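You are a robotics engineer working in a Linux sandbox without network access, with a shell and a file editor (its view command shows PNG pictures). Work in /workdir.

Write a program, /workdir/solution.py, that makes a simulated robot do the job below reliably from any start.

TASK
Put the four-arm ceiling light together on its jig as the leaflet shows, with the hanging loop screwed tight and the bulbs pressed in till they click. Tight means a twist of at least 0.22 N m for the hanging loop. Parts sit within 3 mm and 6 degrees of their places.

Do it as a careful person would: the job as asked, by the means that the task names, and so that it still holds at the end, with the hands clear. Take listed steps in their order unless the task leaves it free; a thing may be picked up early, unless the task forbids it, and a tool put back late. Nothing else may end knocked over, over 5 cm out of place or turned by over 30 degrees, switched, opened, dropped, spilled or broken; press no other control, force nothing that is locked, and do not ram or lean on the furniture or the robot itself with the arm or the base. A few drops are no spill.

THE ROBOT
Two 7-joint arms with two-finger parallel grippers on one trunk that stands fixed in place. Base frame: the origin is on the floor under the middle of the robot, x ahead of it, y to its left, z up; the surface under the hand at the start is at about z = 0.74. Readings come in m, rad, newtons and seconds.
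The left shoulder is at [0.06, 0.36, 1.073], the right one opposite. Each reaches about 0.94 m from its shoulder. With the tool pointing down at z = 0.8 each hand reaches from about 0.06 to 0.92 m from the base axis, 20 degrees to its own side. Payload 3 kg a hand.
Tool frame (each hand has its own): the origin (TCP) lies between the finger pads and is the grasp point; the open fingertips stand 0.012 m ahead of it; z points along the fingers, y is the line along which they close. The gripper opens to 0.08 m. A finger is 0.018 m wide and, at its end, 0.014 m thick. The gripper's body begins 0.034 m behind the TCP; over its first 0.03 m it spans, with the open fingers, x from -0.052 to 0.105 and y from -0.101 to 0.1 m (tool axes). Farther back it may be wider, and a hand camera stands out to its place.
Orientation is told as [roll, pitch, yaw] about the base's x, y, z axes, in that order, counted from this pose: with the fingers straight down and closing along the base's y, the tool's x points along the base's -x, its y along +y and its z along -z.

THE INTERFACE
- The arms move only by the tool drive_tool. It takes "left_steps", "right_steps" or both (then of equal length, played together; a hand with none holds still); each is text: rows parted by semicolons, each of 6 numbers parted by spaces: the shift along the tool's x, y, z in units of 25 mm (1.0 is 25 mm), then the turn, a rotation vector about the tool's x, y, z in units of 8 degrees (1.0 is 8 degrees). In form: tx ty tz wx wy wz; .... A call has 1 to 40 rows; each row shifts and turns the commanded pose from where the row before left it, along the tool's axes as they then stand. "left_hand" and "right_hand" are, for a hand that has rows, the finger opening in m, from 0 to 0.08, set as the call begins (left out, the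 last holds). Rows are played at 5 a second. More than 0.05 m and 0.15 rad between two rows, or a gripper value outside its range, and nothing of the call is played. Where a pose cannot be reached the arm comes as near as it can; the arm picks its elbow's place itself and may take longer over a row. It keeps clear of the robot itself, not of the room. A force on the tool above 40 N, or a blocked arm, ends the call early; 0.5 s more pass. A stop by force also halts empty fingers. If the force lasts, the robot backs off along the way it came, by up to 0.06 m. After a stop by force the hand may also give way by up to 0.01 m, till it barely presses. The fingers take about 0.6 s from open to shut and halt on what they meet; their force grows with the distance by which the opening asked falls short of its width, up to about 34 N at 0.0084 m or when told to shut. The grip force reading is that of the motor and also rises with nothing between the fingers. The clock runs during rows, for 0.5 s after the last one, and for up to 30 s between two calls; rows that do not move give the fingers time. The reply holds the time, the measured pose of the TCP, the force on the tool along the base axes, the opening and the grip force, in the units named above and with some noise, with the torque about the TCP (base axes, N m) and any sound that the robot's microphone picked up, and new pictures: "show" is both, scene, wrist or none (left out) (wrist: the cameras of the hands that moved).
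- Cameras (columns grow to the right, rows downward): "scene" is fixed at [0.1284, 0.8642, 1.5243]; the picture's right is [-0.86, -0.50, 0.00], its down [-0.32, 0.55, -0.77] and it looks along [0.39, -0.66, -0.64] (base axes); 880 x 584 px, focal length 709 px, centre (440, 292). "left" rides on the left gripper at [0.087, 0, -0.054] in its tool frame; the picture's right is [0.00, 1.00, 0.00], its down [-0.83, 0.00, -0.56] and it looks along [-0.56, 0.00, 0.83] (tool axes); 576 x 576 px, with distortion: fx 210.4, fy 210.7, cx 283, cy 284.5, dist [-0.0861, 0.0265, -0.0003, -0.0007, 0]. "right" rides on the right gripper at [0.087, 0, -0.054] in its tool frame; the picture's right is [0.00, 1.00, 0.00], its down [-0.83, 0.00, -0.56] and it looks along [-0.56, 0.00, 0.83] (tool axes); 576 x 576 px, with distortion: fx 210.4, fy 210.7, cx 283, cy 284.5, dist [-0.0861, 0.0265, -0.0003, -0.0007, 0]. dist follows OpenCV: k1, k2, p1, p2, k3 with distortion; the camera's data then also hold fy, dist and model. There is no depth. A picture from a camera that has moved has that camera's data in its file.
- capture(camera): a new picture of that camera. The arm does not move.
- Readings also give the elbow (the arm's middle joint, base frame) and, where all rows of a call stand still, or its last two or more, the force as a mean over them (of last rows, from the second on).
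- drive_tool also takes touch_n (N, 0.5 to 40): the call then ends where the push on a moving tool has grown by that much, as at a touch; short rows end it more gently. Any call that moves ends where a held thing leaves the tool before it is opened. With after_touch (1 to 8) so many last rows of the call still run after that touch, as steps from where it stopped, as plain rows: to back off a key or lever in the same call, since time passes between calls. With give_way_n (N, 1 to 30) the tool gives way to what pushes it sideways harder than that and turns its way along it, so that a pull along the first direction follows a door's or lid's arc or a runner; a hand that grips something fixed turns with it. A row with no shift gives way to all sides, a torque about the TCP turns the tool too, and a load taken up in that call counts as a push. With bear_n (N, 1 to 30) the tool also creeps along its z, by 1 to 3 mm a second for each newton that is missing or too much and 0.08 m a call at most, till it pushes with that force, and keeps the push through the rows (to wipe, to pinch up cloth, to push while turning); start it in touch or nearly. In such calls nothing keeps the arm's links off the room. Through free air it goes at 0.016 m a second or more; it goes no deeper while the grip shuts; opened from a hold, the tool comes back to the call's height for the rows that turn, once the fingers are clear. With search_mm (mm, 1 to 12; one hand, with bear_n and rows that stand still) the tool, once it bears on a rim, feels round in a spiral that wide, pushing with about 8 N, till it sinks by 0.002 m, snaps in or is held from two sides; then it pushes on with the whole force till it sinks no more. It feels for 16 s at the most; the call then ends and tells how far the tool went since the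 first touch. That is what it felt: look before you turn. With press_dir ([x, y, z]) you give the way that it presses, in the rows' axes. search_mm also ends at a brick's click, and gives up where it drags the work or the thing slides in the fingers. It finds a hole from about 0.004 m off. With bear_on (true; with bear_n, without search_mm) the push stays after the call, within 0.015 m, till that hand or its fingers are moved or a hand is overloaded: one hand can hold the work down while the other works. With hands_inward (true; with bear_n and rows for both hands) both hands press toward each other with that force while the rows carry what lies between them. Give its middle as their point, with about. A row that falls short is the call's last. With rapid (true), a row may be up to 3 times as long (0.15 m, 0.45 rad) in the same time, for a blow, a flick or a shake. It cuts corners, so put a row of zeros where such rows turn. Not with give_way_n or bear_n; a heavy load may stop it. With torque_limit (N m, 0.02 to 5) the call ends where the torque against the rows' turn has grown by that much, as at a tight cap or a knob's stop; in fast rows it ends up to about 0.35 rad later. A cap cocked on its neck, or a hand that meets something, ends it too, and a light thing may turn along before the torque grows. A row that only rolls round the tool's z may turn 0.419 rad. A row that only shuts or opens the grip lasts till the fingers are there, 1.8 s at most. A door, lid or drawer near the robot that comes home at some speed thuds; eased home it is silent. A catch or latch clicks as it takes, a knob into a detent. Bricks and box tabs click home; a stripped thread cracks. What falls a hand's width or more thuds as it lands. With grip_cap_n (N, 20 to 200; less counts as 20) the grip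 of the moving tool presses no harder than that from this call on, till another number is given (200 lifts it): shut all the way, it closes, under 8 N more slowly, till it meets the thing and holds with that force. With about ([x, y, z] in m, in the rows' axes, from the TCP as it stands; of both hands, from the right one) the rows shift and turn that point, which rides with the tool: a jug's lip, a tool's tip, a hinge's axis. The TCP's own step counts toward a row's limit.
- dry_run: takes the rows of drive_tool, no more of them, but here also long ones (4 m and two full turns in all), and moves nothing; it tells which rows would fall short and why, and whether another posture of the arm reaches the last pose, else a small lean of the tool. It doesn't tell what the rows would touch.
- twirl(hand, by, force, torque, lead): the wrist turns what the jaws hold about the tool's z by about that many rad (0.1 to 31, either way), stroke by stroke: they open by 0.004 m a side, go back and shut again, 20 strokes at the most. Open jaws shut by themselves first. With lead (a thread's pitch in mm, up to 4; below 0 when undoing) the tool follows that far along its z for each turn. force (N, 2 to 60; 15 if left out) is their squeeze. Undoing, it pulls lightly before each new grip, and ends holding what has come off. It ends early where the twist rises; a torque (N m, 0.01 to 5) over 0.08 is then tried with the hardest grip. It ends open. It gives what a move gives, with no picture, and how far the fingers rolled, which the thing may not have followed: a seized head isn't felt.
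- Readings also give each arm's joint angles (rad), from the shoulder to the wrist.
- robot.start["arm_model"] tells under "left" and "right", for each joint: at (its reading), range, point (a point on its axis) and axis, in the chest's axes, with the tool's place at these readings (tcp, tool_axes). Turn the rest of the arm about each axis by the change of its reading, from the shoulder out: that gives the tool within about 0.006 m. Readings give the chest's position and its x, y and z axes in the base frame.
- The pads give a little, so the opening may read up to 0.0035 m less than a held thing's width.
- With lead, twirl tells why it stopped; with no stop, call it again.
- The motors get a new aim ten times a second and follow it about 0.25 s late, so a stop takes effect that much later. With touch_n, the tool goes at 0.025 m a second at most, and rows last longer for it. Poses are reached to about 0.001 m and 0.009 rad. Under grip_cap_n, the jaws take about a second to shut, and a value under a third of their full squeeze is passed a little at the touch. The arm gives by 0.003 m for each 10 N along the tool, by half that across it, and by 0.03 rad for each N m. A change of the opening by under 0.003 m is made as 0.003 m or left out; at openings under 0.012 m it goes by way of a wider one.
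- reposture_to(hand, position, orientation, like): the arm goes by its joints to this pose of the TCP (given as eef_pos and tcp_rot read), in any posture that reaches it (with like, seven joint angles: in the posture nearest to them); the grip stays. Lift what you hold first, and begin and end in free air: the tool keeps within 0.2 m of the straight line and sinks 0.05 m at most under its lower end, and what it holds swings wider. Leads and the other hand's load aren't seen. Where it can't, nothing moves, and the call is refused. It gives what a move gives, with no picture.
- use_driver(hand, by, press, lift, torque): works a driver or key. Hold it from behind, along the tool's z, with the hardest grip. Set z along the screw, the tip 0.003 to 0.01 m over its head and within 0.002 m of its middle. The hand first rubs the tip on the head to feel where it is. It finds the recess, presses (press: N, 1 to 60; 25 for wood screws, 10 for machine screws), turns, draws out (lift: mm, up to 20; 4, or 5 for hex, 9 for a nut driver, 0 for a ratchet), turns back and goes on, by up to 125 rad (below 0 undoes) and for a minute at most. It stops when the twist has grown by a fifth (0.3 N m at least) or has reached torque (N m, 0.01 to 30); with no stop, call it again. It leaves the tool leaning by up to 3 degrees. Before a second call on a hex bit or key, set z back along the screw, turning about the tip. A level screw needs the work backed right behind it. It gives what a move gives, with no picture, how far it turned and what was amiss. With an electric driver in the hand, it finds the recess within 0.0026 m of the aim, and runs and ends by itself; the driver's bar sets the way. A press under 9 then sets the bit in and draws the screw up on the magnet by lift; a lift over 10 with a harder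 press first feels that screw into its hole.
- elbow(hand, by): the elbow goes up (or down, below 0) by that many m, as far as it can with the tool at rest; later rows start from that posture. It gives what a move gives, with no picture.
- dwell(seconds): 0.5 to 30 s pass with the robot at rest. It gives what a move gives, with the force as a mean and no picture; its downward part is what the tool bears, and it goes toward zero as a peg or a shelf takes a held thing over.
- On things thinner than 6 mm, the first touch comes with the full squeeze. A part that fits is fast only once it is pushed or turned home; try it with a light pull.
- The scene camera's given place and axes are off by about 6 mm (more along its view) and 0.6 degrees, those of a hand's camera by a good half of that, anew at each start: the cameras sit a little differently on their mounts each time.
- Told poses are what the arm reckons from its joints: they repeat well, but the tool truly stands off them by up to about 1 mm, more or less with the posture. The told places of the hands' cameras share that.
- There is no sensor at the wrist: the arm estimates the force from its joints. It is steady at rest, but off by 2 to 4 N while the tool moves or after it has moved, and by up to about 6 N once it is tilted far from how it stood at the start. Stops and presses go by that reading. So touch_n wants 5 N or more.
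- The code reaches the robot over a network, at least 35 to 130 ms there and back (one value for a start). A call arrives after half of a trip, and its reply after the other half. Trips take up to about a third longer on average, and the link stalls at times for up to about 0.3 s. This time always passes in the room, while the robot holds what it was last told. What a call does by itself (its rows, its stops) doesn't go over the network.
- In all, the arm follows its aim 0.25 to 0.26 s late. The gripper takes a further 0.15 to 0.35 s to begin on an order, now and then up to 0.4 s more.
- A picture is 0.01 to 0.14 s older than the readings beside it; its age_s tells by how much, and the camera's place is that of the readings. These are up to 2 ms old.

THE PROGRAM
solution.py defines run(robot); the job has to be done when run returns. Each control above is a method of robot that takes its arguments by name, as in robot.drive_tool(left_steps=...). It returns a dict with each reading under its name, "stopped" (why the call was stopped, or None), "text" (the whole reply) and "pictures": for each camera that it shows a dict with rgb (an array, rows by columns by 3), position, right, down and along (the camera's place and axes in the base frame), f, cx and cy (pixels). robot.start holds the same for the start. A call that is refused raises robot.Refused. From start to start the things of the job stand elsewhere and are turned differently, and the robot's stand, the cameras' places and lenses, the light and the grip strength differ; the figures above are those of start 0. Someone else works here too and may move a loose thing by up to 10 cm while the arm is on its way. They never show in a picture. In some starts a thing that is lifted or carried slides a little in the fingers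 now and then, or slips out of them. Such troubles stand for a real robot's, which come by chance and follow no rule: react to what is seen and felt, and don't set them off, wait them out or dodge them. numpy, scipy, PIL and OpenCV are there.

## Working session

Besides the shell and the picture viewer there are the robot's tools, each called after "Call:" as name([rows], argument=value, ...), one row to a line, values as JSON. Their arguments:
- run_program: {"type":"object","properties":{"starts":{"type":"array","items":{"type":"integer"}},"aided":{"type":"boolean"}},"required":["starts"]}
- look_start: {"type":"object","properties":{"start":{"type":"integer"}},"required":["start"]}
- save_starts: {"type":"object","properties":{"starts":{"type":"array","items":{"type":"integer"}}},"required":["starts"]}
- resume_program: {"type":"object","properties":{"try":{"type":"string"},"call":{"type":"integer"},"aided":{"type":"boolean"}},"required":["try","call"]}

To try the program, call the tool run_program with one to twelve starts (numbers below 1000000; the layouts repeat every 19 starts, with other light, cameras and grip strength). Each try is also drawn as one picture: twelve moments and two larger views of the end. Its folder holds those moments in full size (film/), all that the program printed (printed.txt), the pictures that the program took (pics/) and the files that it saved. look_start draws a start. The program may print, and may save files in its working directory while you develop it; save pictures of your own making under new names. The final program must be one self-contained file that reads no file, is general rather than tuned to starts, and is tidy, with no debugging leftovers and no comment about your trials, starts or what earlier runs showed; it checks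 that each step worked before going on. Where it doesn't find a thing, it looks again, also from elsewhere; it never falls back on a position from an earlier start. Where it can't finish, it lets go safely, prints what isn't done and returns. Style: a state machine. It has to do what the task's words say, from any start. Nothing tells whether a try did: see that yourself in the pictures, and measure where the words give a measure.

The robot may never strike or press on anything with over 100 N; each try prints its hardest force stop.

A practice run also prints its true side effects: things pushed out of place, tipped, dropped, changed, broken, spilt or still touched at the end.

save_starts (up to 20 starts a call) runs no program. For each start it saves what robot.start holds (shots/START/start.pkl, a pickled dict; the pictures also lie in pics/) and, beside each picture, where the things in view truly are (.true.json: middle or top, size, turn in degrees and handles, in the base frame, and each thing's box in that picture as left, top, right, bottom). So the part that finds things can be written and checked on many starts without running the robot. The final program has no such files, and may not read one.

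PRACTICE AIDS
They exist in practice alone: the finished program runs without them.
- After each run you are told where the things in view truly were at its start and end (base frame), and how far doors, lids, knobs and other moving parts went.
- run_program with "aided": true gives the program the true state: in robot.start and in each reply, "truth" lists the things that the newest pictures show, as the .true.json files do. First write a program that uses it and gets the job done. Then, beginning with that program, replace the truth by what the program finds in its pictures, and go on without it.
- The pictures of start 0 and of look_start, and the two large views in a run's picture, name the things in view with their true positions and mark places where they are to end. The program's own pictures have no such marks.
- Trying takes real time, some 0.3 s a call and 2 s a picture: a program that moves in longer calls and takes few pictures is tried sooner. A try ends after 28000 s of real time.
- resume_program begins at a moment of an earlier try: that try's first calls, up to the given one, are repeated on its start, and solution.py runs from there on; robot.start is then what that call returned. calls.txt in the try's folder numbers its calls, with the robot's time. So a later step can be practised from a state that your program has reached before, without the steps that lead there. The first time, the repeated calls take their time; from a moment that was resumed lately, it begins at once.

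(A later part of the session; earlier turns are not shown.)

View /workdir/dev/m0.png

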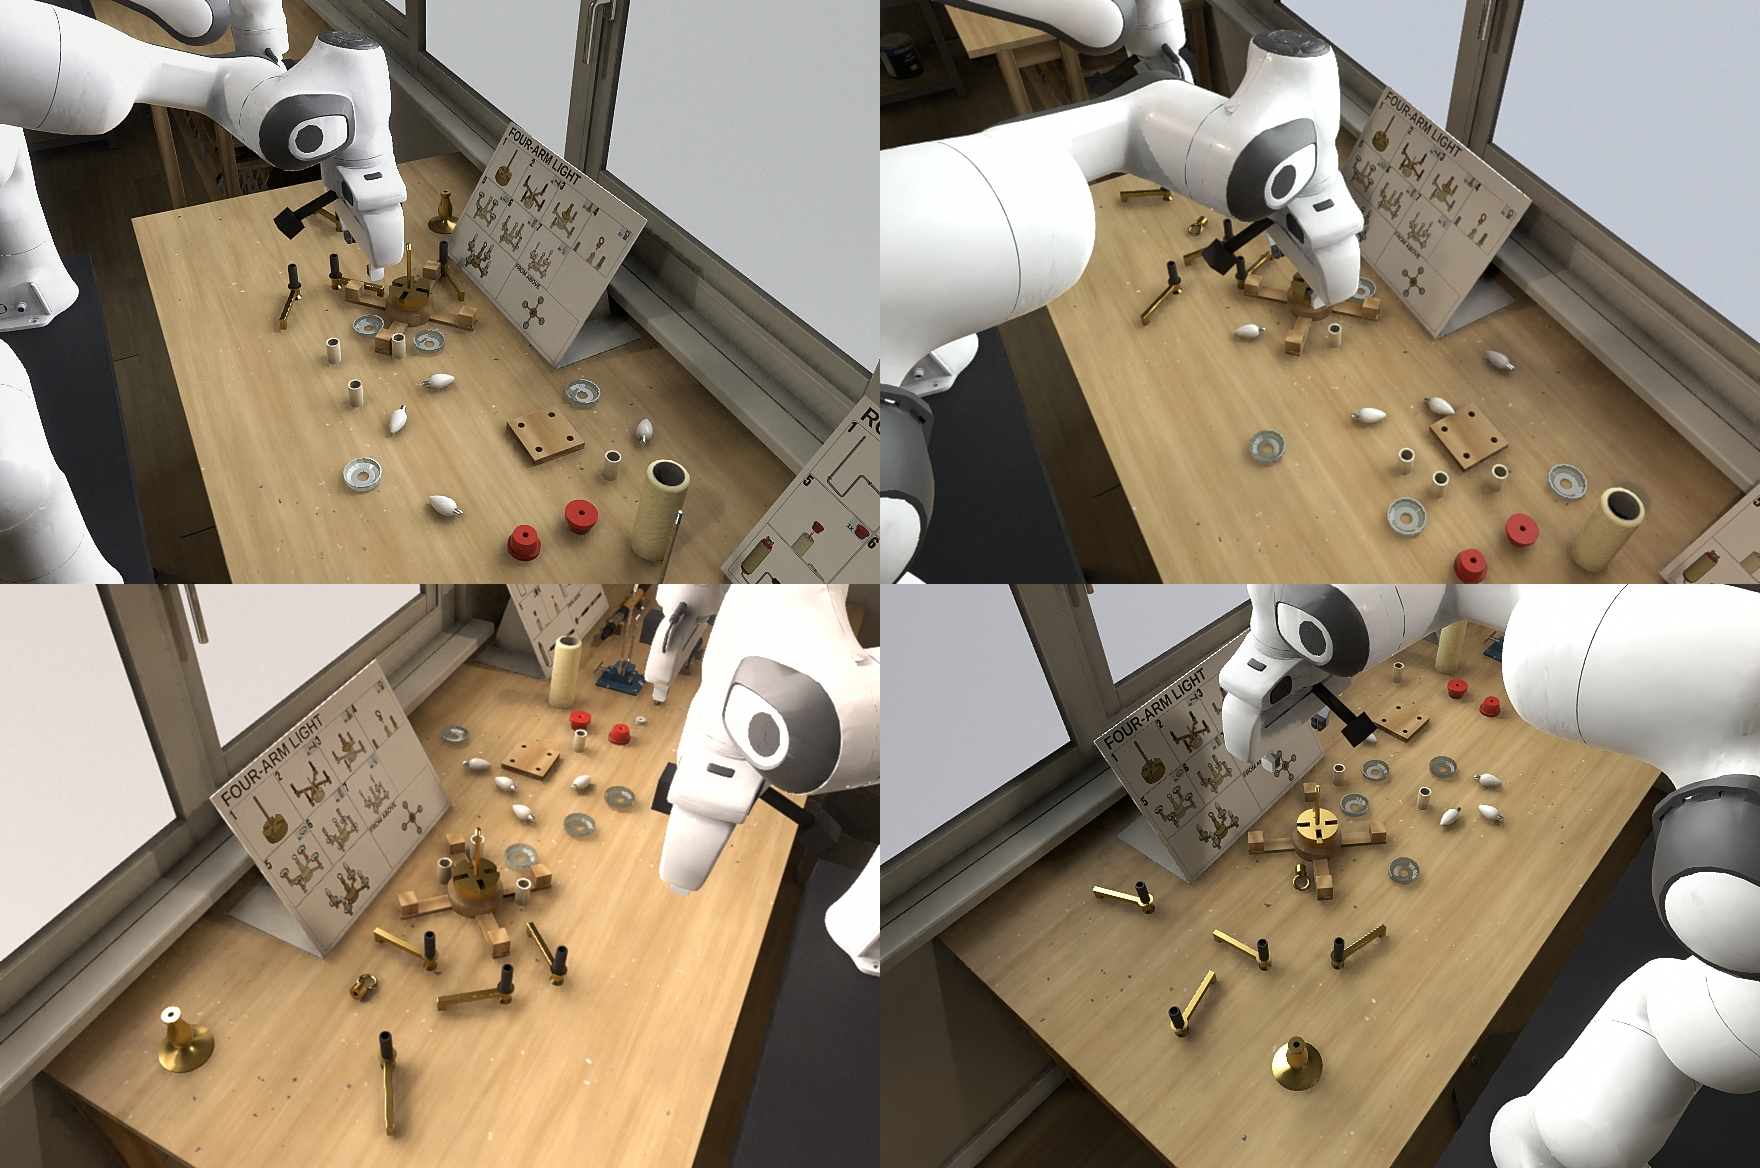

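View /workdir/dev/m1.png

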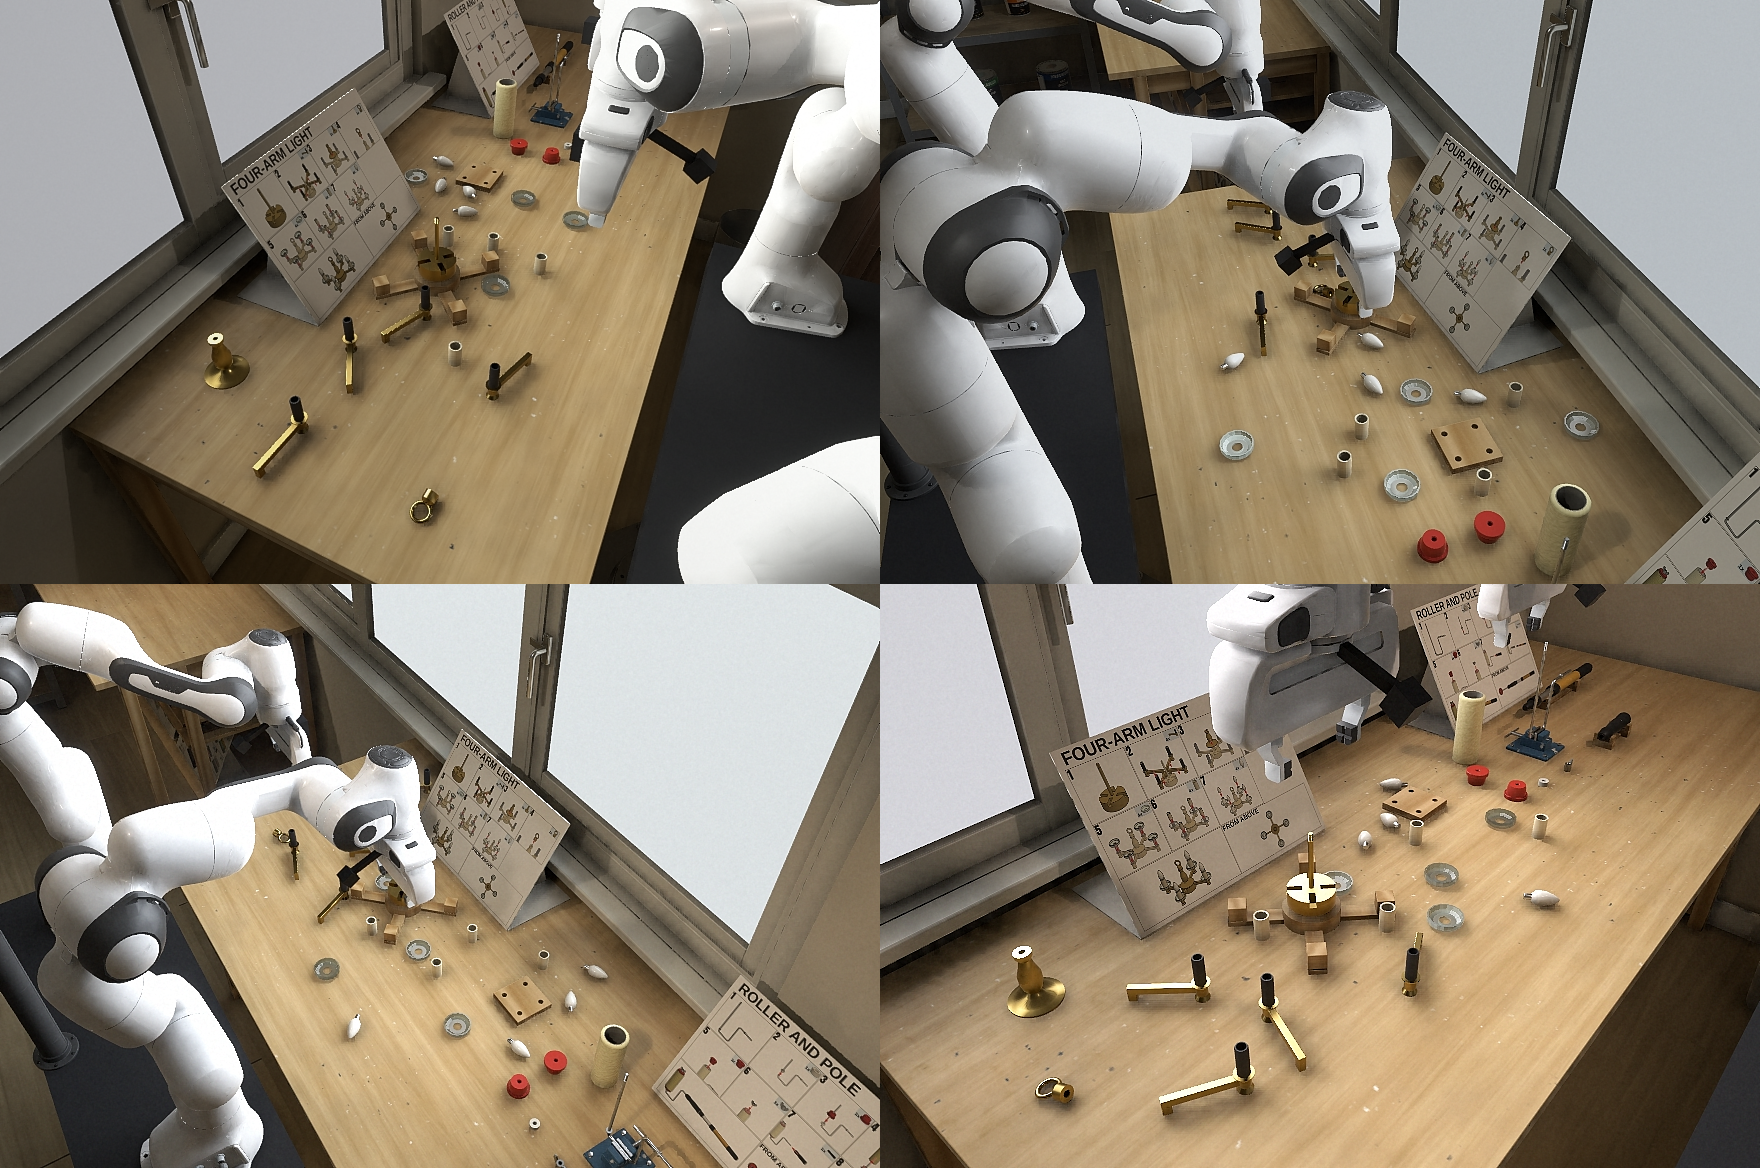

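View /workdir/dev/m2.png

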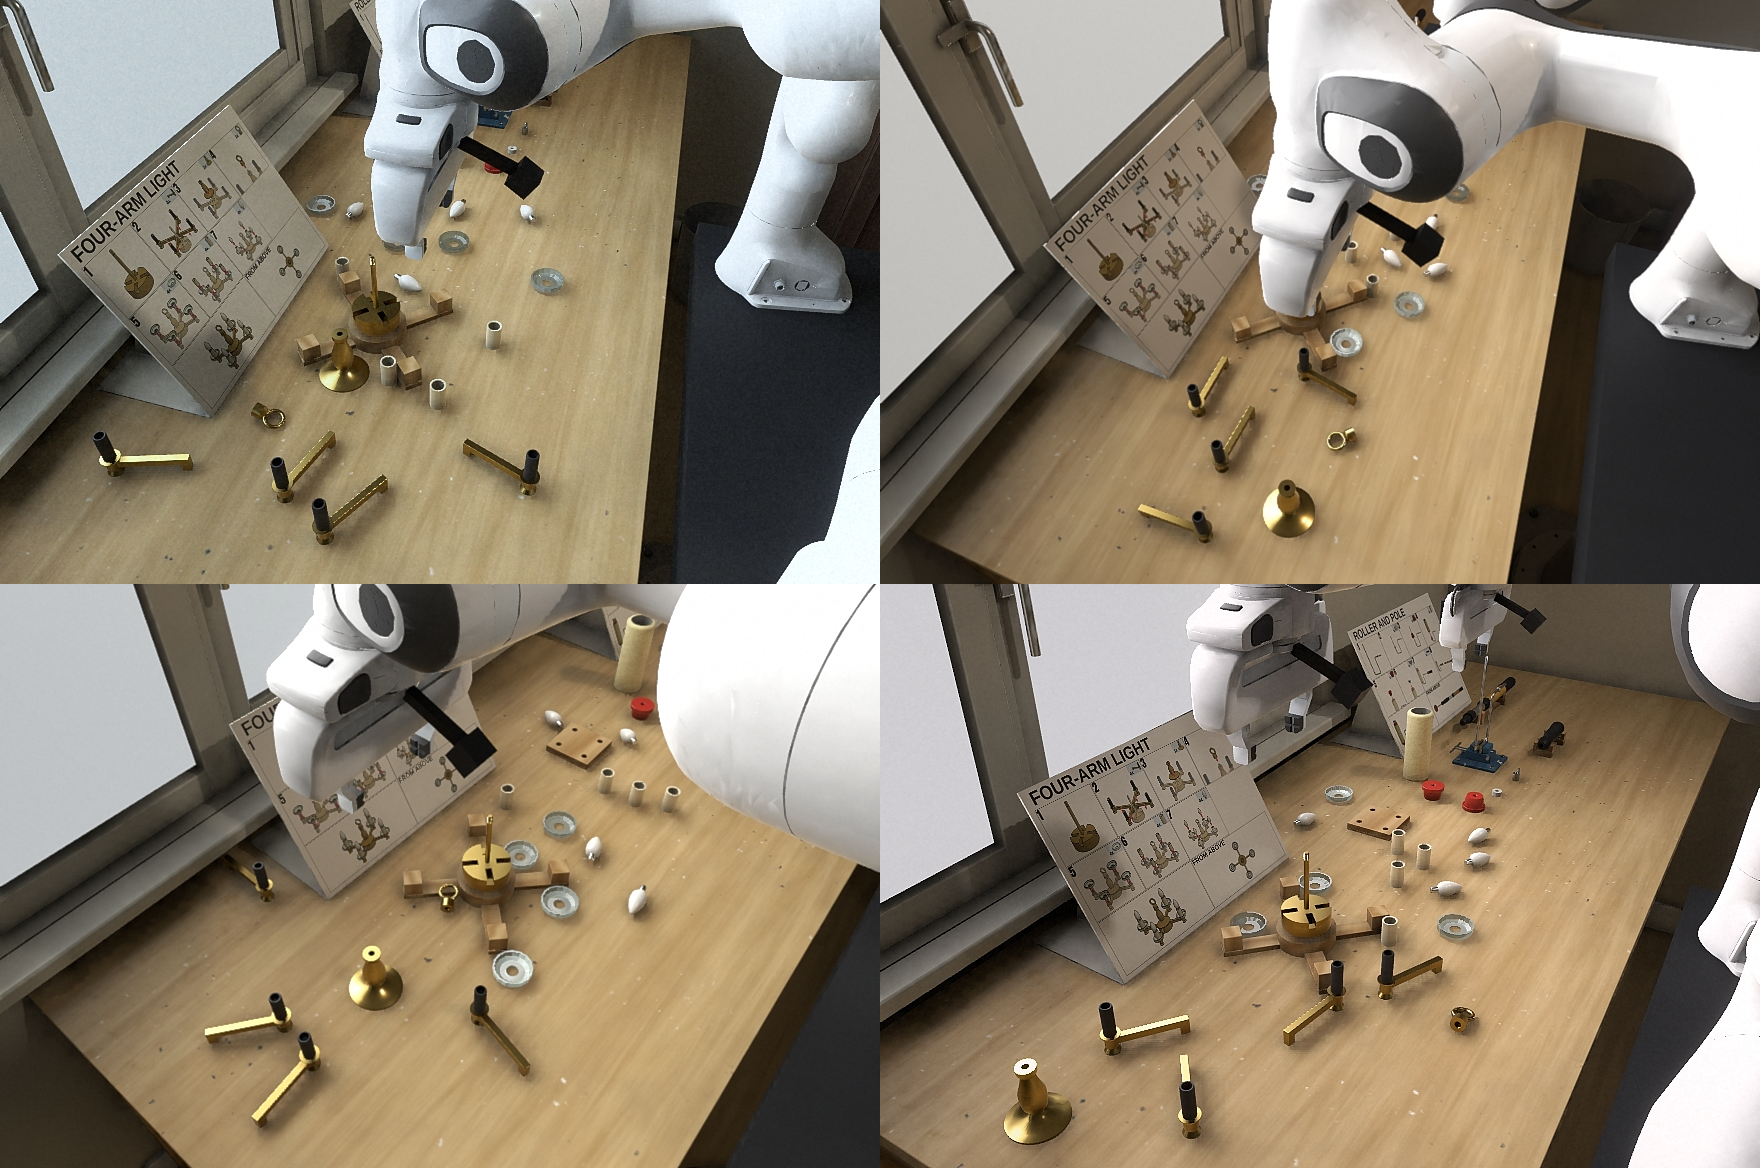

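View /workdir/dev/m3.png

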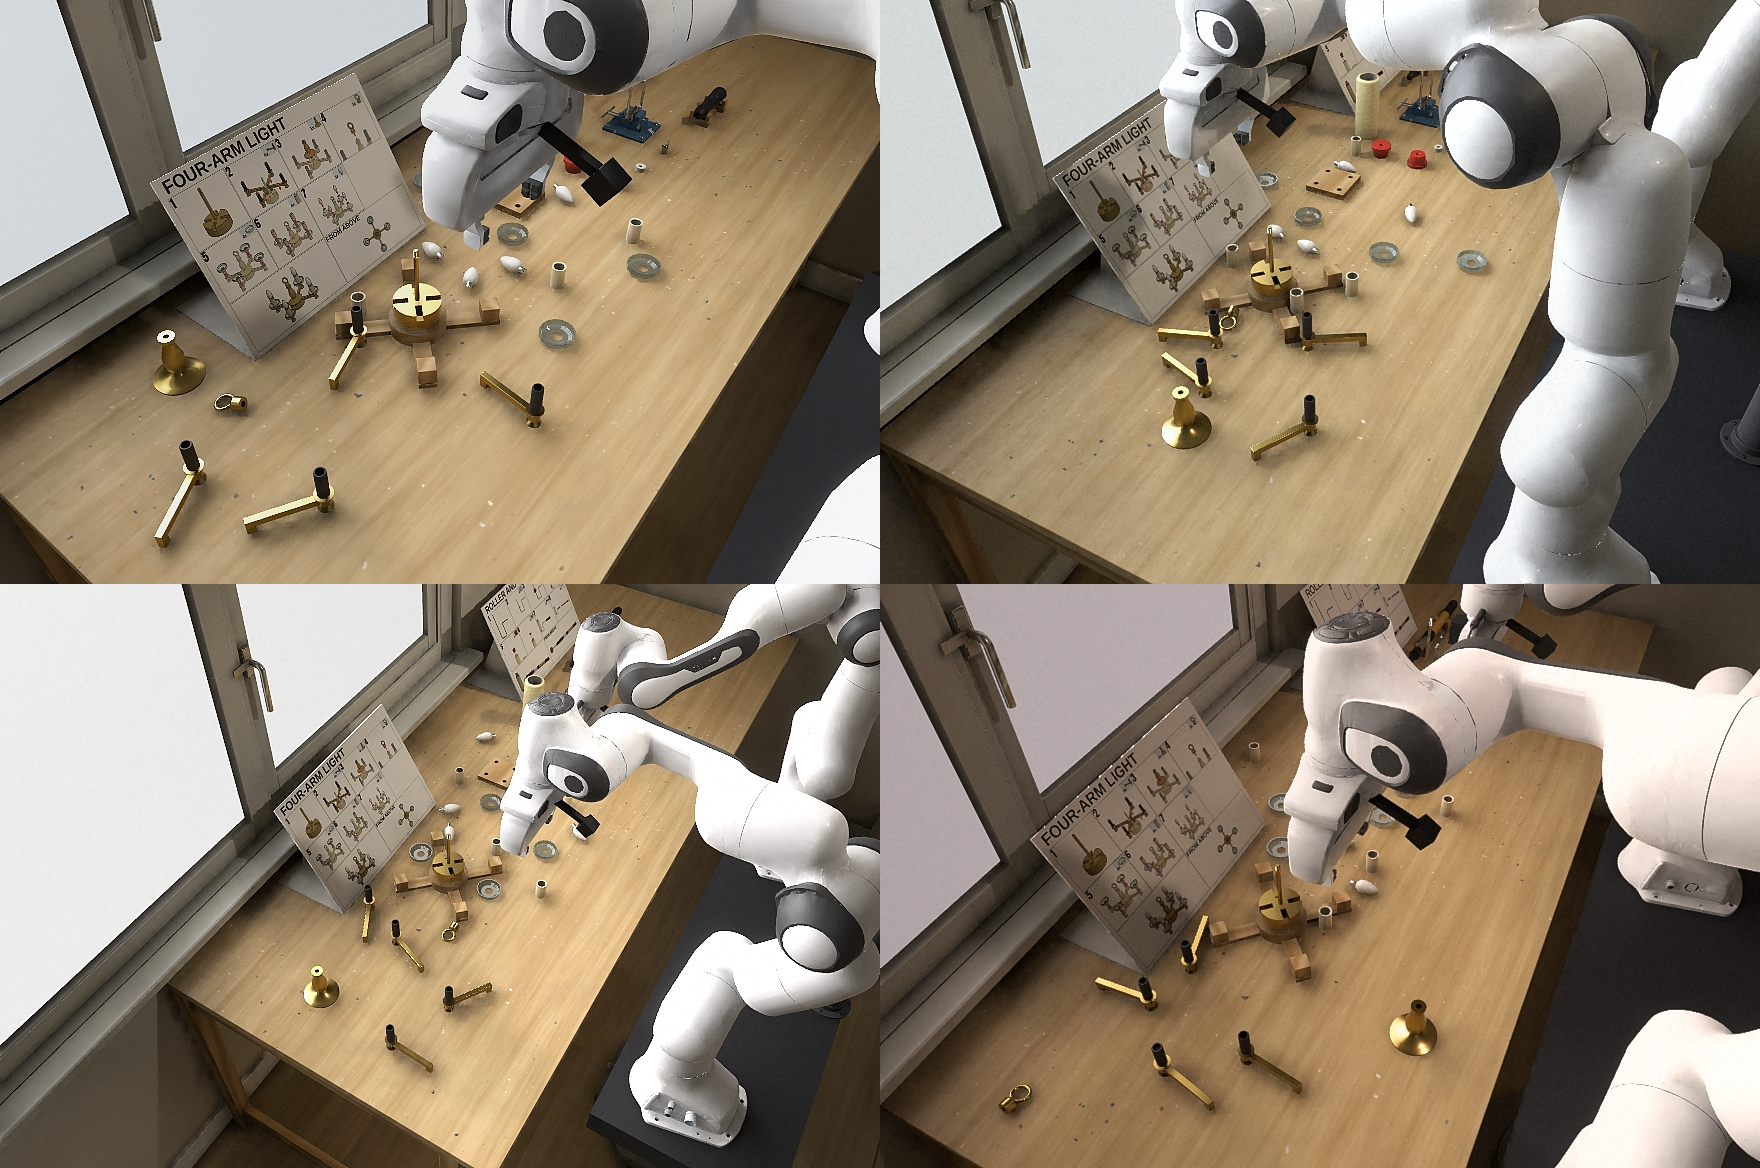

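```bash
cd /workdir && cat > dev/cam.py <<'EOF'
import numpy as np, cv2, json, pickle
from PIL import Image
def load(path):
    p=json.load(open(path+'.json'))
    for k in('position','right','down','along','dist'):
        if k in p:p[k]=np.array(p[k])
    p['rgb']=np.array(Image.open(path+'.png').convert('RGB'))
    return p
def ray(p,u,v):
    K=np.array([[p['f'],0,p['cx']],[0,p.get('fy',p['f']),p['cy']],[0,0,1.]])
    d=np.array(p.get('dist',np.zeros(5)),float)
    x,y=cv2.undistortPointsIter(np.array([[[u,v]]],float),K,d,None,None,(3,50,1e-9))[0,0]
    r=x*p['right']+y*p['down']+p['along']
    return r/np.linalg.norm(r)
def onz(p,u,v,z):
    r=ray(p,u,v); return p['position']+r*(z-p['position'][2])/r[2]
def tri(obs):
    A=np.zeros((3,3));b=np.zeros(3)
    for p,u,v in obs:
        r=ray(p,u,v);M=np.eye(3)-np.outer(r,r);A+=M;b+=M@p['position']
    return np.linalg.solve(A,b)
def proj(p,X):
    X=np.atleast_2d(X)-p['position']
    z=X@p['along'];x=X@p['right']/z;y=X@p['down']/z
    k1,k2,p1,p2,k3=p.get('dist',np.zeros(5))
    r2=x*x+y*y;g=1+k1*r2+k2*r2*r2+k3*r2**3
    xd=x*g+2*p1*x*y+p2*(r2+2*x*x);yd=y*g+p1*(r2+2*y*y)+2*p2*x*y
    return np.stack([p['f']*xd+p['cx'],p.get('fy',p['f'])*yd+p['cy']],-1)
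EOF
cd dev && python3 -c "
from cam import *
s=load('../shots/0/pics/000_scene');l=load('../shots/0/pics/000_left');r=load('../shots/0/pics/000_right')
print('leaf bottom',onz(s,200,352,.74),onz(s,352,222,.74))
print('top left',tri([(s,82,180),(l,316,433)]))
print('hub',tri([(s,369,271),(l,196,265),(r,428,258)]))
print('block',onz(s,449,180,.75))
print('loop',onz(s,307,460,.75))
for uv in [(301,293),(437,275),(383,327),(358,245)]: print(onz(s,*uv,.765))
"

```

```text
leaf bottom [0.85185218 0.36933807 0.74      ] [ 0.85705366 -0.04433203  0.74      ]
top left [0.98532371 0.37772087 1.01080454]
hub [0.6965315  0.12843097 0.80055231]
block [ 0.76312723 -0.26253928  0.75      ]
loop [0.57228024 0.45295406 0.75      ]
[0.78468838 0.19822617 0.765     ]
[0.61318278 0.04254505 0.765     ]
[0.62010645 0.19892356 0.765     ]
[0.78121481 0.0393459  0.765     ]
```

```bash
cd /workdir && cat > dev/lib0.py <<'EOF'
import numpy as np, math
from scipy.spatial.transform import Rotation as Rot
R0=np.diag([-1.,1.,-1.])
def rpy(r=0,p=0,y=0): return Rot.from_euler('xyz',[r,p,y]).as_matrix()@R0
def rpyd(r=0,p=0,y=0): return rpy(*np.radians([r,p,y]))
class H:
    def __init__(s,robot,side):
        s.r=robot;s.s=side;s.last=robot.start
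    def pose(s):
        return np.array(s.last[s.s+'_eef_pos']),rpy(*s.last[s.s+'_tcp_rot'])
    def rows(s,pts,v=0.03,w=0.12):
        p,R=s.pose();out=[]
        for q,Q in pts:
            q=np.array(q,float);Q=R if Q is None else Q
            rv=Rot.from_matrix(R.T@Q).as_rotvec()
            n=max(1,math.ceil(max(np.linalg.norm(q-p)/v,np.linalg.norm(rv)/w)))
            for i in range(n):
                Ri=R@Rot.from_rotvec(rv*i/n).as_matrix()
                out.append(np.r_[Ri.T@(q-p)/n/0.025,rv/n/math.radians(8)])
            p,R=q,Q
        return out
    def play(s,rows,grip=None,**kw):
        for i in range(0,len(rows),40):
            a={s.s+'_steps':';'.join(' '.join('%.5f'%x for x in r) for r in rows[i:i+40])}
            if grip is not None:a[s.s+'_hand']=grip
            s.last=s.r.drive_tool(**a,**kw)
        return s.last
    def go(s,p,R=None,v=0.03,w=0.12,grip=None,**kw):
        return s.play(s.rows([(p,R)],v,w),grip,**kw)
    def still(s,n=1,grip=None,**kw):
        return s.play([np.zeros(6)]*n,grip,**kw)
    def say(s,tag=''):
        l=s.last;k=s.s
        print(tag,'t',l['time'],l[k+'_eef_pos'],np.round(np.degrees(l[k+'_tcp_rot']),2),'F',l[k+'_wrist_force'],'T',l[k+'_torque'],'w',l[k+'_width'],l[k+'_gripper_force'],'stop',l['stopped'])
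EOF
cat dev/lib0.py > solution.py; cat >> solution.py <<'EOF'
def run(robot):
    L=H(robot,'left')
    n=np.array([-0.9,0,0.434]);up=np.array([0.434,0,0.9]);b=np.array([0.855,0.163,0.74])
    R=rpyd(0,-35,0)
    def view(y,h,d):
        c=b+up*h+np.array([0,y,0])+n*d
        L.go(c-R@np.array([0.087,0,-0.054]),R);L.still(2,show='wrist');L.say()
    view(0,0.17,0.27)
    print(L.last['text'])
    for y in (0.15,0.05,-0.05,-0.15): view(y,0.22,0.13)
    for y in (-0.15,-0.05,0.05,0.15): view(y,0.14,0.13)
    view(0.1,0.1,0.15)
    print(L.last.keys())
    print(robot.start.get('truth'))
EOF
```

```text
(no output)
```

Call:
run_program(starts=[0], aided=true)

```text
start 0: the program ran to its end; ended at 28 s after 20 calls; force stops 0; side effects: none; picture: runs/002_start0/film.png
truly, at the start (base frame, m): light arm middle [0.47, 0.332, 0.777], turned -15.0 degrees; glass dish middle [0.458, -0.032, 0.747], turned 61.0 degrees; candle tube middle [0.472, 0.18, 0.76], turned -149.0 degrees; light arm middle [0.613, 0.561, 0.777], turned -141.0 degrees; glass dish middle [0.56, -0.206, 0.747], turned -89.0 degrees; candle tube middle [0.575, -0.275, 0.76], turned -53.0 degrees; light arm middle [0.789, 0.341, 0.777], turned -109.0 degrees; glass dish middle [0.615, -0.04, 0.747], turned 99.0 degrees; candle tube middle [0.565, 0.112, 0.76], turned 23.0 degrees; light arm middle [0.586, 0.22, 0.777], turned 39.0 degrees; glass dish middle [0.773, -0.092, 0.747], turned -81.0 degrees; candle tube middle [0.553, -0.374, 0.76], turned 140.0 degrees; brass column middle [0.695, 0.382, 0.783], turned 11.0 degrees; candle bulb middle [0.731, -0.009, 0.752], turned 118.0 degrees; candle bulb middle [0.718, -0.186, 0.752], turned 100.0 degrees; candle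 bulb middle [0.883, -0.138, 0.752], turned -10.0 degrees
truly, at the end (base frame, m): light arm middle [0.47, 0.332, 0.777], turned -15.0 degrees; glass dish middle [0.458, -0.032, 0.747], turned 61.0 degrees; candle tube middle [0.472, 0.18, 0.76], turned -149.0 degrees; light arm middle [0.613, 0.561, 0.777], turned -141.0 degrees; glass dish middle [0.56, -0.206, 0.747], turned -89.0 degrees; candle tube middle [0.575, -0.275, 0.76], turned -53.0 degrees; light arm middle [0.789, 0.341, 0.777], turned -109.0 degrees; glass dish middle [0.615, -0.04, 0.747], turned 99.0 degrees; candle tube middle [0.565, 0.112, 0.76], turned 23.0 degrees; light arm middle [0.586, 0.22, 0.777], turned 39.0 degrees; glass dish middle [0.773, -0.092, 0.747], turned -81.0 degrees; candle tube middle [0.553, -0.374, 0.76], turned 140.0 degrees; brass column middle [0.695, 0.382, 0.783], turned 11.0 degrees; candle bulb middle [0.731, -0.009, 0.752], turned 118.0 degrees; candle bulb middle [0.718, -0.186, 0.752], turned 100.0 degrees; candle bulb middle [0.883, -0.138, 0.752], turned -10.0 degrees
e', 'right_mean force', 'right_torque', 'right_width', 'right_gripper_force', 'right_joint angles', 'right_elbow', "left joints allow a turn about the tool's z of", 'chest position', 'chest axes', 'truth', 'pictures'])
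[{'name': 'light arm', 'centre': [0.47, 0.332, 0.777], 'size': [0.114, 0.026, 0.075], 'yaw': -15.0, 'tilt': 0, 'foot_top_z': [0.74, 0.815]}, {'name': 'glass dish', 'centre': [0.458, -0.032, 0.747], 'size': [0.058, 0.058, 0.014], 'yaw': 61.0, 'tilt': 0, 'foot_top_z': [0.74, 0.754]}, {'name': 'candle tube', 'centre': [0.472, 0.18, 0.76], 'size': [0.024, 0.024, 0.041], 'yaw': -149.0, 'tilt': 0, 'foot_top_z': [0.74, 0.781]}, {'name': 'light arm', 'centre': [0.613, 0.561, 0.777], 'size': [0.114, 0.026, 0.075], 'yaw': -141.0, 'tilt': 0, 'foot_top_z': [0.74, 0.815]}, {'name': 'glass dish', 'centre': [0.56, -0.206, 0.747], 'size': [0.058, 0.058, 0.014], 'yaw': -89.0, 'tilt': 0, 'foot_top_z': [0.74, 0.754]}, {'name': 'candle tube', 'centre': [0.575, -0.275, 0.76], 'size': [0.024, 0.024, 0.041], 'yaw': -53.0, 'tilt': 0, 'foot_top_z': [0.74, 0.781]}, {'name': 'light arm', 'centre': [0.789, 0.341, 0.777], 'size': [0.114, 0.026, 0.075], 'yaw': -109.0, 'tilt': 0, 'foot_top_z': [0.74, 0.815]}, {'name': 'glass dish', 'centre': [0.615, -0.04, 0.747], 'size': [0.058, 0.058, 0.014], 'yaw': 99.0, 'tilt': 0, 'foot_top_z': [0.74, 0.754]}, {'name': 'candle tube', 'centre': [0.565, 0.112, 0.76], 'size': [0.024, 0.024, 0.041], 'yaw': 23.0, 'tilt': 0, 'foot_top_z': [0.74, 0.781]}, {'name': 'light arm', 'centre': [0.586, 0.22, 0.777], 'size': [0.114, 0.026, 0.075], 'yaw': 39.0, 'tilt': 0, 'foot_top_z': [0.74, 0.815]}, {'name': 'glass dish', 'centre': [0.773, -0.092, 0.747], 'size': [0.058, 0.058, 0.014], 'yaw': -81.0, 'tilt': 0, 'foot_top_z': [0.74, 0.754]}, {'name': 'candle tube', 'centre': [0.553, -0.374, 0.76], 'size': [0.024, 0.024, 0.041], 'yaw': 140.0, 'tilt': 0, 'foot_top_z': [0.74, 0.781]}, {'name': 'brass column', 'centre': [0.695, 0.382, 0.783], 'size': [0.076, 0.076, 0.085], 'yaw': 11.0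, 'tilt': 0, 'foot_top_z': [0.74, 0.825]}, {'name': 'candle bulb', 'centre': [0.731, -0.009, 0.752], 'size': [0.025, 0.025, 0.056], 'yaw': 118.0, 'tilt': 94, 'foot_top_z': [0.735, 0.769]}, {'name': 'candle bulb', 'centre': [0.718, -0.186, 0.752], 'size': [0.025, 0.025, 0.056], 'yaw': 100.0, 'tilt': 89, 'foot_top_z': [0.734, 0.77]}, {'name': 'candle bulb', 'centre': [0.883, -0.138, 0.752], 'size': [0.025, 0.025, 0.056], 'yaw': -10.0, 'tilt': 94, 'foot_top_z': [0.735, 0.769]}]
```

```bash
cd /workdir && ls runs/002_start0 runs/002_start0/pics; cut -c1-300 runs/002_start0/printed.txt | head -50; cat runs/002_start0/calls.txt | cut -c1-200 | head; python3 -c "
from PIL import Image
import glob
fs=sorted(glob.glob('runs/002_start0/pics/*_left.png'))
print(fs)
im=Image.new('RGB',(1728,1260))
fs=[f for f in fs if '000_' not in f]
for i,f in enumerate(fs[:9]):
    im.paste(Image.open(f).crop((0,20,576,440)).rotate(180),((i%3)*576,(i//3)*420))
im.save('dev/a.png')
"
```

```text
runs/002_start0:
calls.txt
film
film.png
pics
printed.txt
solution.py

runs/002_start0/pics:
000_left.json
000_left.png
000_right.json
000_right.png
000_scene.json
000_scene.png
002_left.json
002_left.png
005_left.json
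005_left.png
007_left.json
007_left.png
010_left.json
010_left.png
012_left.json
012_left.png
015_left.json
015_left.png
017_left.json
017_left.png
019_left.json
019_left.png
022_left.json
022_left.png
024_left.json
024_left.png
 t 5.1 [0.7888, 0.1632, 1.0158] [ -0.11 -34.89   0.23] F [-2.8, 1.1, -1.5] T [-0.03, -0.16, -0.05] w 0.0799 0.0 stop None
time: 5.1
left_eef_pos: [0.7888, 0.1632, 1.0158]
left_tcp_rot: [-0.002, -0.609, 0.004]
left_wrist_force: [-2.8, 1.1, -1.5]
left_mean force: [-2.42, 1.59, -1.46]
left_torque: [-0.03, -0.16, -0.05]
left_width: 0.0799
left_gripper_force: 0.0
left_joint angles: [0.267, 0.473, -0.012, 1.763, -0.433, 0.342, 0.628]
left_elbow: [0.27, 0.3031, 1.3171]
right_eef_pos: [0.6083, -0.1436, 1.085]
right_tcp_rot: [0.0, -0.002, 0.002]
right_wrist_force: [0.3, 0.3, 0.3]
right_mean force: [0.14, 0.34, 0.39]
right_torque: [-0.02, 0.07, -0.01]
right_width: 0.0799
right_gripper_force: 0.1
right_joint angles: [0.288, 0.115, 0.093, 1.888, -0.012, 1.138, 0.382]
right_elbow: [0.1709, -0.3191, 1.3779]
left joints allow a turn about the tool's z of: [4.538, -2.269]
chest position: [-0.0, 0.0001, 1.073]
chest axes: [[1.0, 0.0, 0.0], [0.0, 1.0, 0.0], [0.0, 0.0, 1.0]]
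 t 8.5 [0.9354, 0.3126, 1.0006] [  0.29 -35.12  -0.11] F [-0.9, -0.7, -1.5] T [-0.06, 0.0, 0.17] w 0.0799 0.0 stop None
 t 10.9 [0.9358, 0.2129, 1.0004] [  0.17 -35.12  -0.11] F [-0.9, -0.7, 0.2] T [0.02, 0.23, 0.01] w 0.0799 0.0 stop None
 t 13.6 [0.9328, 0.1219, 1.0008] [ -0.4  -35.01   0.23] F [-0.5, 1.1, 0.0] T [-0.05, 0.22, -0.13] w 0.0799 0.1 stop None
 t 15.6 [0.9304, 0.1133, 1.0003] [ -0.4  -34.78   0.06] F [-0.4, -0.9, -1.5] T [0.05, 0.17, 0.1] w 0.0799 0.1 stop None
 t 18.0 [0.9089, 0.0476, 0.9516] [ -0.52 -34.89   0.11] F [1.0, -0.2, -1.3] T [-0.03, 0.11, 0.07] w 0.0799 0.1 stop None
 t 20.3 [0.901, 0.1129, 0.9283] [  0.11 -34.84  -0.23] F [-0.5, -0.6, -1.6] T [0.04, 0.02, 0.1] w 0.0799 0.0 stop None
 t 22.8 [0.9004, 0.2129, 0.9285] [  0.29 -35.29   0.11] F [-0.1, -0.7, -0.6] T [0.07, 0.13, -0.06] w 0.0799 0.1 stop None
 t 25.2 [0.9013, 0.3129, 0.9279] [  0.11 -34.89  -0.23] F [-0.5, 0.0, -1.4] T [0.1, -0.1, 0.07] w 0.0799 0.2 stop None
 t 27.6 [0.8657, 0.2629, 0.9012] [  0.   -35.01  -0.11] F [-1.7, -0.6, -2.1] T [0.02, -0.15, 0.06] w 0.0799 0.1 stop None
dict_keys(['stopped', 'text', 'time', 'left_eef_pos', 'left_tcp_rot', 'left_wrist_force', 'left_mean force', 'left_torque', 'left_width', 'left_gripper_force', 'left_joint angles', 'left_elbow', 'right_eef_pos', 'right_tcp_rot', 'right_wrist_force', 'right_mean force', 'right_torque', 'right_width',
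[{'name': 'light arm', 'centre': [0.47, 0.332, 0.777], 'size': [0.114, 0.026, 0.075], 'yaw': -15.0, 'tilt': 0, 'foot_top_z': [0.74, 0.815]}, {'name': 'glass dish', 'centre': [0.458, -0.032, 0.747], 'size': [0.058, 0.058, 0.014], 'yaw': 61.0, 'tilt': 0, 'foot_top_z': [0.74, 0.754]}, {'name': 'candle 
1 3.4 s drive_tool
2 5.1 s drive_tool
3 7.5 s drive_tool
4 8.5 s drive_tool
5 9.9 s drive_tool
6 10.9 s drive_tool
7 12.4 s drive_tool
8 13.6 s drive_tool
9 14.6 s drive_tool
10 15.6 s drive_tool
['runs/002_start0/pics/000_left.png', 'runs/002_start0/pics/002_left.png', 'runs/002_start0/pics/005_left.png', 'runs/002_start0/pics/007_left.png', 'runs/002_start0/pics/010_left.png', 'runs/002_start0/pics/012_left.png', 'runs/002_start0/pics/015_left.png', 'runs/002_start0/pics/017_left.png', 'runs/002_start0/pics/019_left.png', 'runs/002_start0/pics/022_left.png', 'runs/002_start0/pics/024_left.png']
```

View /workdir/dev/a.png

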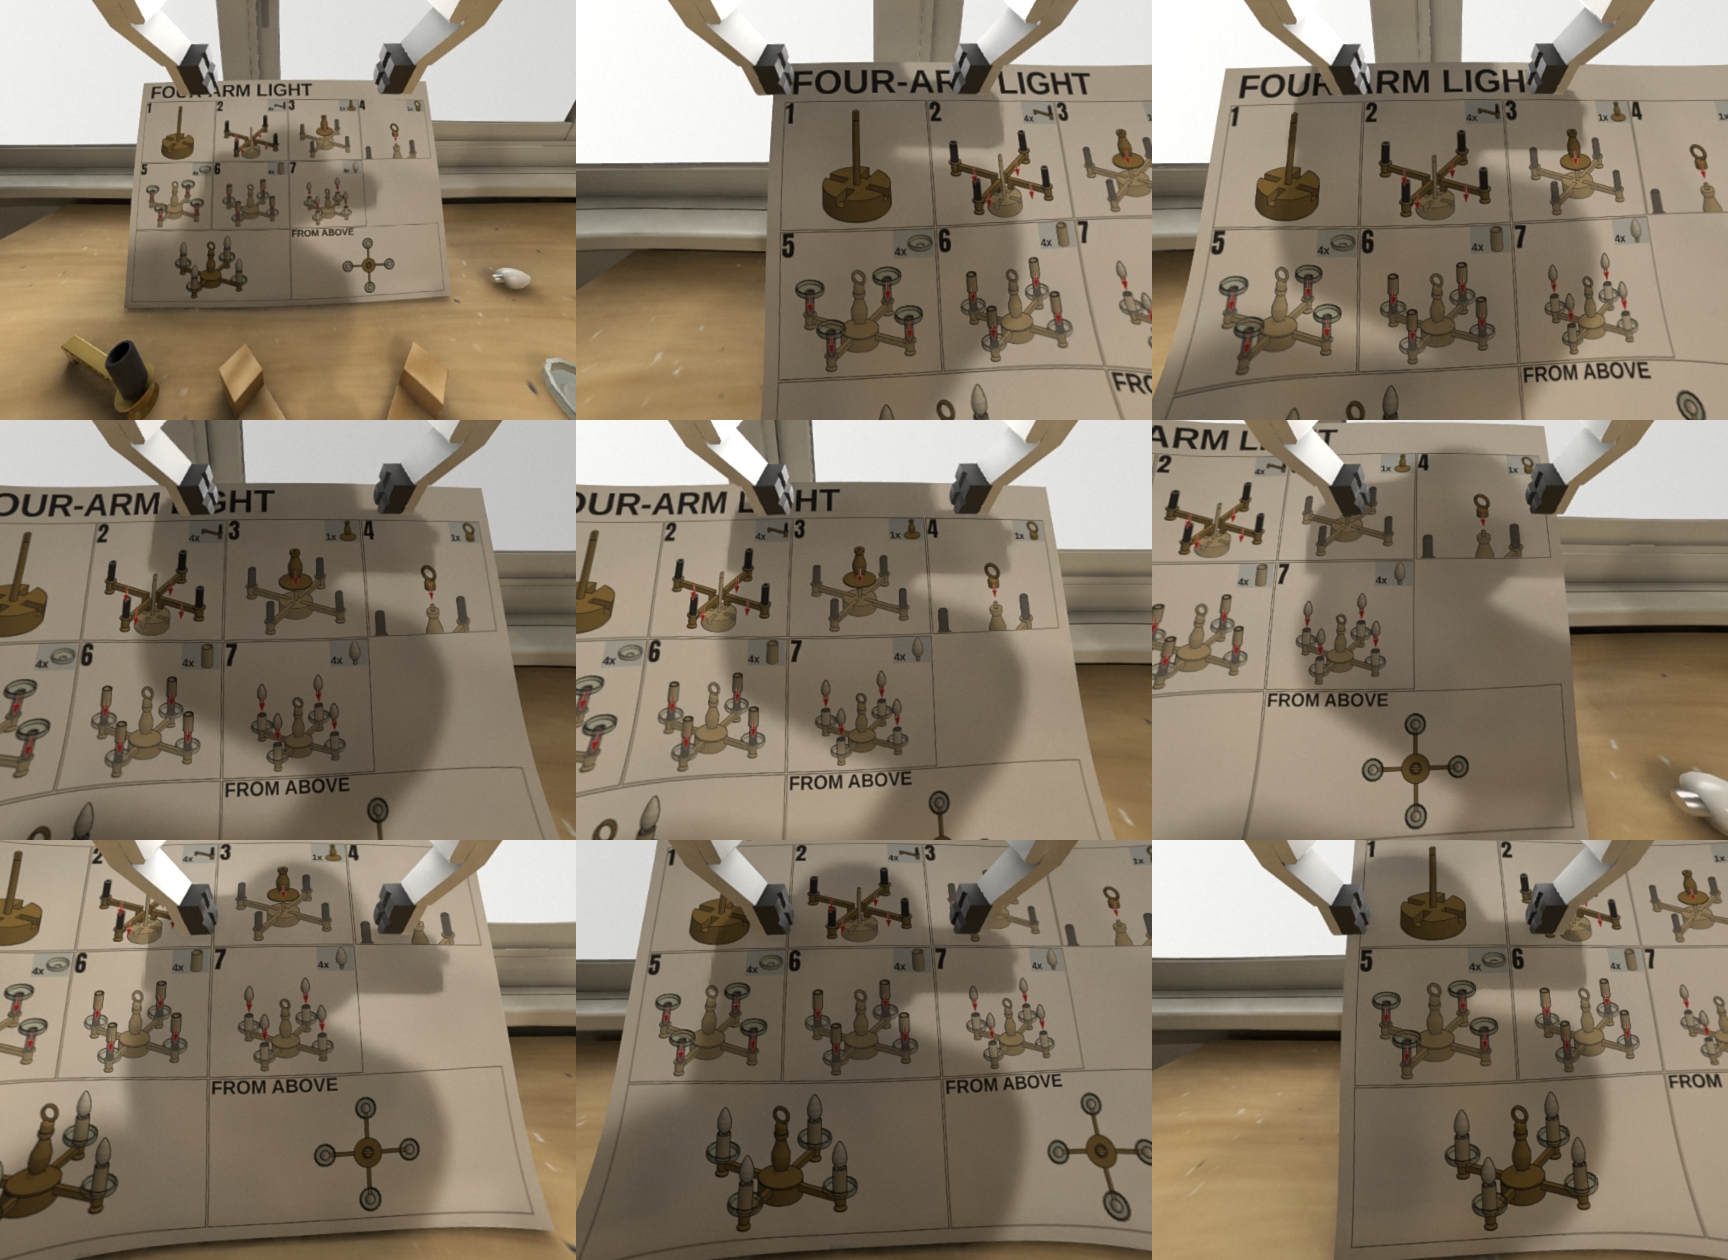

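```bash
cd /workdir && cat dev/lib0.py > solution.py; cat >> solution.py <<'EOF'
CAM=np.array([0.087,0,-0.054]);AL=np.array([-0.56,0,0.83])
def run(robot):
    L=H(robot,'left');Rr=H(robot,'right')
    def view(h,c,d,yaw,pitch,tag,lift=True):
        R=rpyd(0,pitch,yaw)
        a=R@(AL+np.array([0.12,0,0.08]));a/=np.linalg.norm(a)
        p=np.array(c)-a*d-R@CAM
        q,_=h.pose()
        z=max(p[2],q[2],0.96)
        h.play(h.rows([([q[0],q[1],z],None),([p[0],p[1],z],R),(p,R)],0.045,0.14))
        h.still(3,show='wrist');h.say(tag)
    hub=[0.697,0.125,0.81]
    view(L,hub,0.19,0,0,'hub')
    view(L,hub,0.19,-70,0,'hub')
    view(L,hub,0.19,-140,0,'hub')
    view(L,hub,0.19,0,25,'hub')
    view(L,hub,0.15,-20,-35,'hub')
    loop=[0.572,0.453,0.75]
    view(L,loop,0.11,0,0,'loop')
    view(L,loop,0.11,0,25,'loop')
    view(L,loop,0.11,60,-20,'loop')
    view(L,loop,0.11,-50,-20,'loop')
    arm=[0.613,0.561,0.777]
    view(L,arm,0.13,-51,-25,'arm')
    view(L,arm,0.14,-51,25,'arm')
    view(L,arm,0.13,39,-20,'arm')
    view(L,[0.695,0.382,0.79],0.13,-60,-25,'col')
    view(L,[0.695,0.382,0.79],0.16,-60,25,'col')
    L.go([0.55,0.4,1.1],rpyd())
    view(Rr,[0.56,-0.206,0.747],0.11,0,0,'dish')
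    view(Rr,[0.56,-0.206,0.747],0.11,0,25,'dish')
    view(Rr,[0.575,-0.275,0.76],0.11,0,-20,'tube')
    view(Rr,[0.575,-0.275,0.76],0.11,0,25,'tube')
    view(Rr,[0.718,-0.186,0.752],0.10,10,0,'bulb')
    view(Rr,[0.718,-0.186,0.752],0.10,10,25,'bulb')
    view(Rr,[0.763,-0.262,0.752],0.12,10,-10,'block')
    view(Rr,[0.763,-0.262,0.752],0.12,10,25,'block')
EOF
```

```text
(no output)
```

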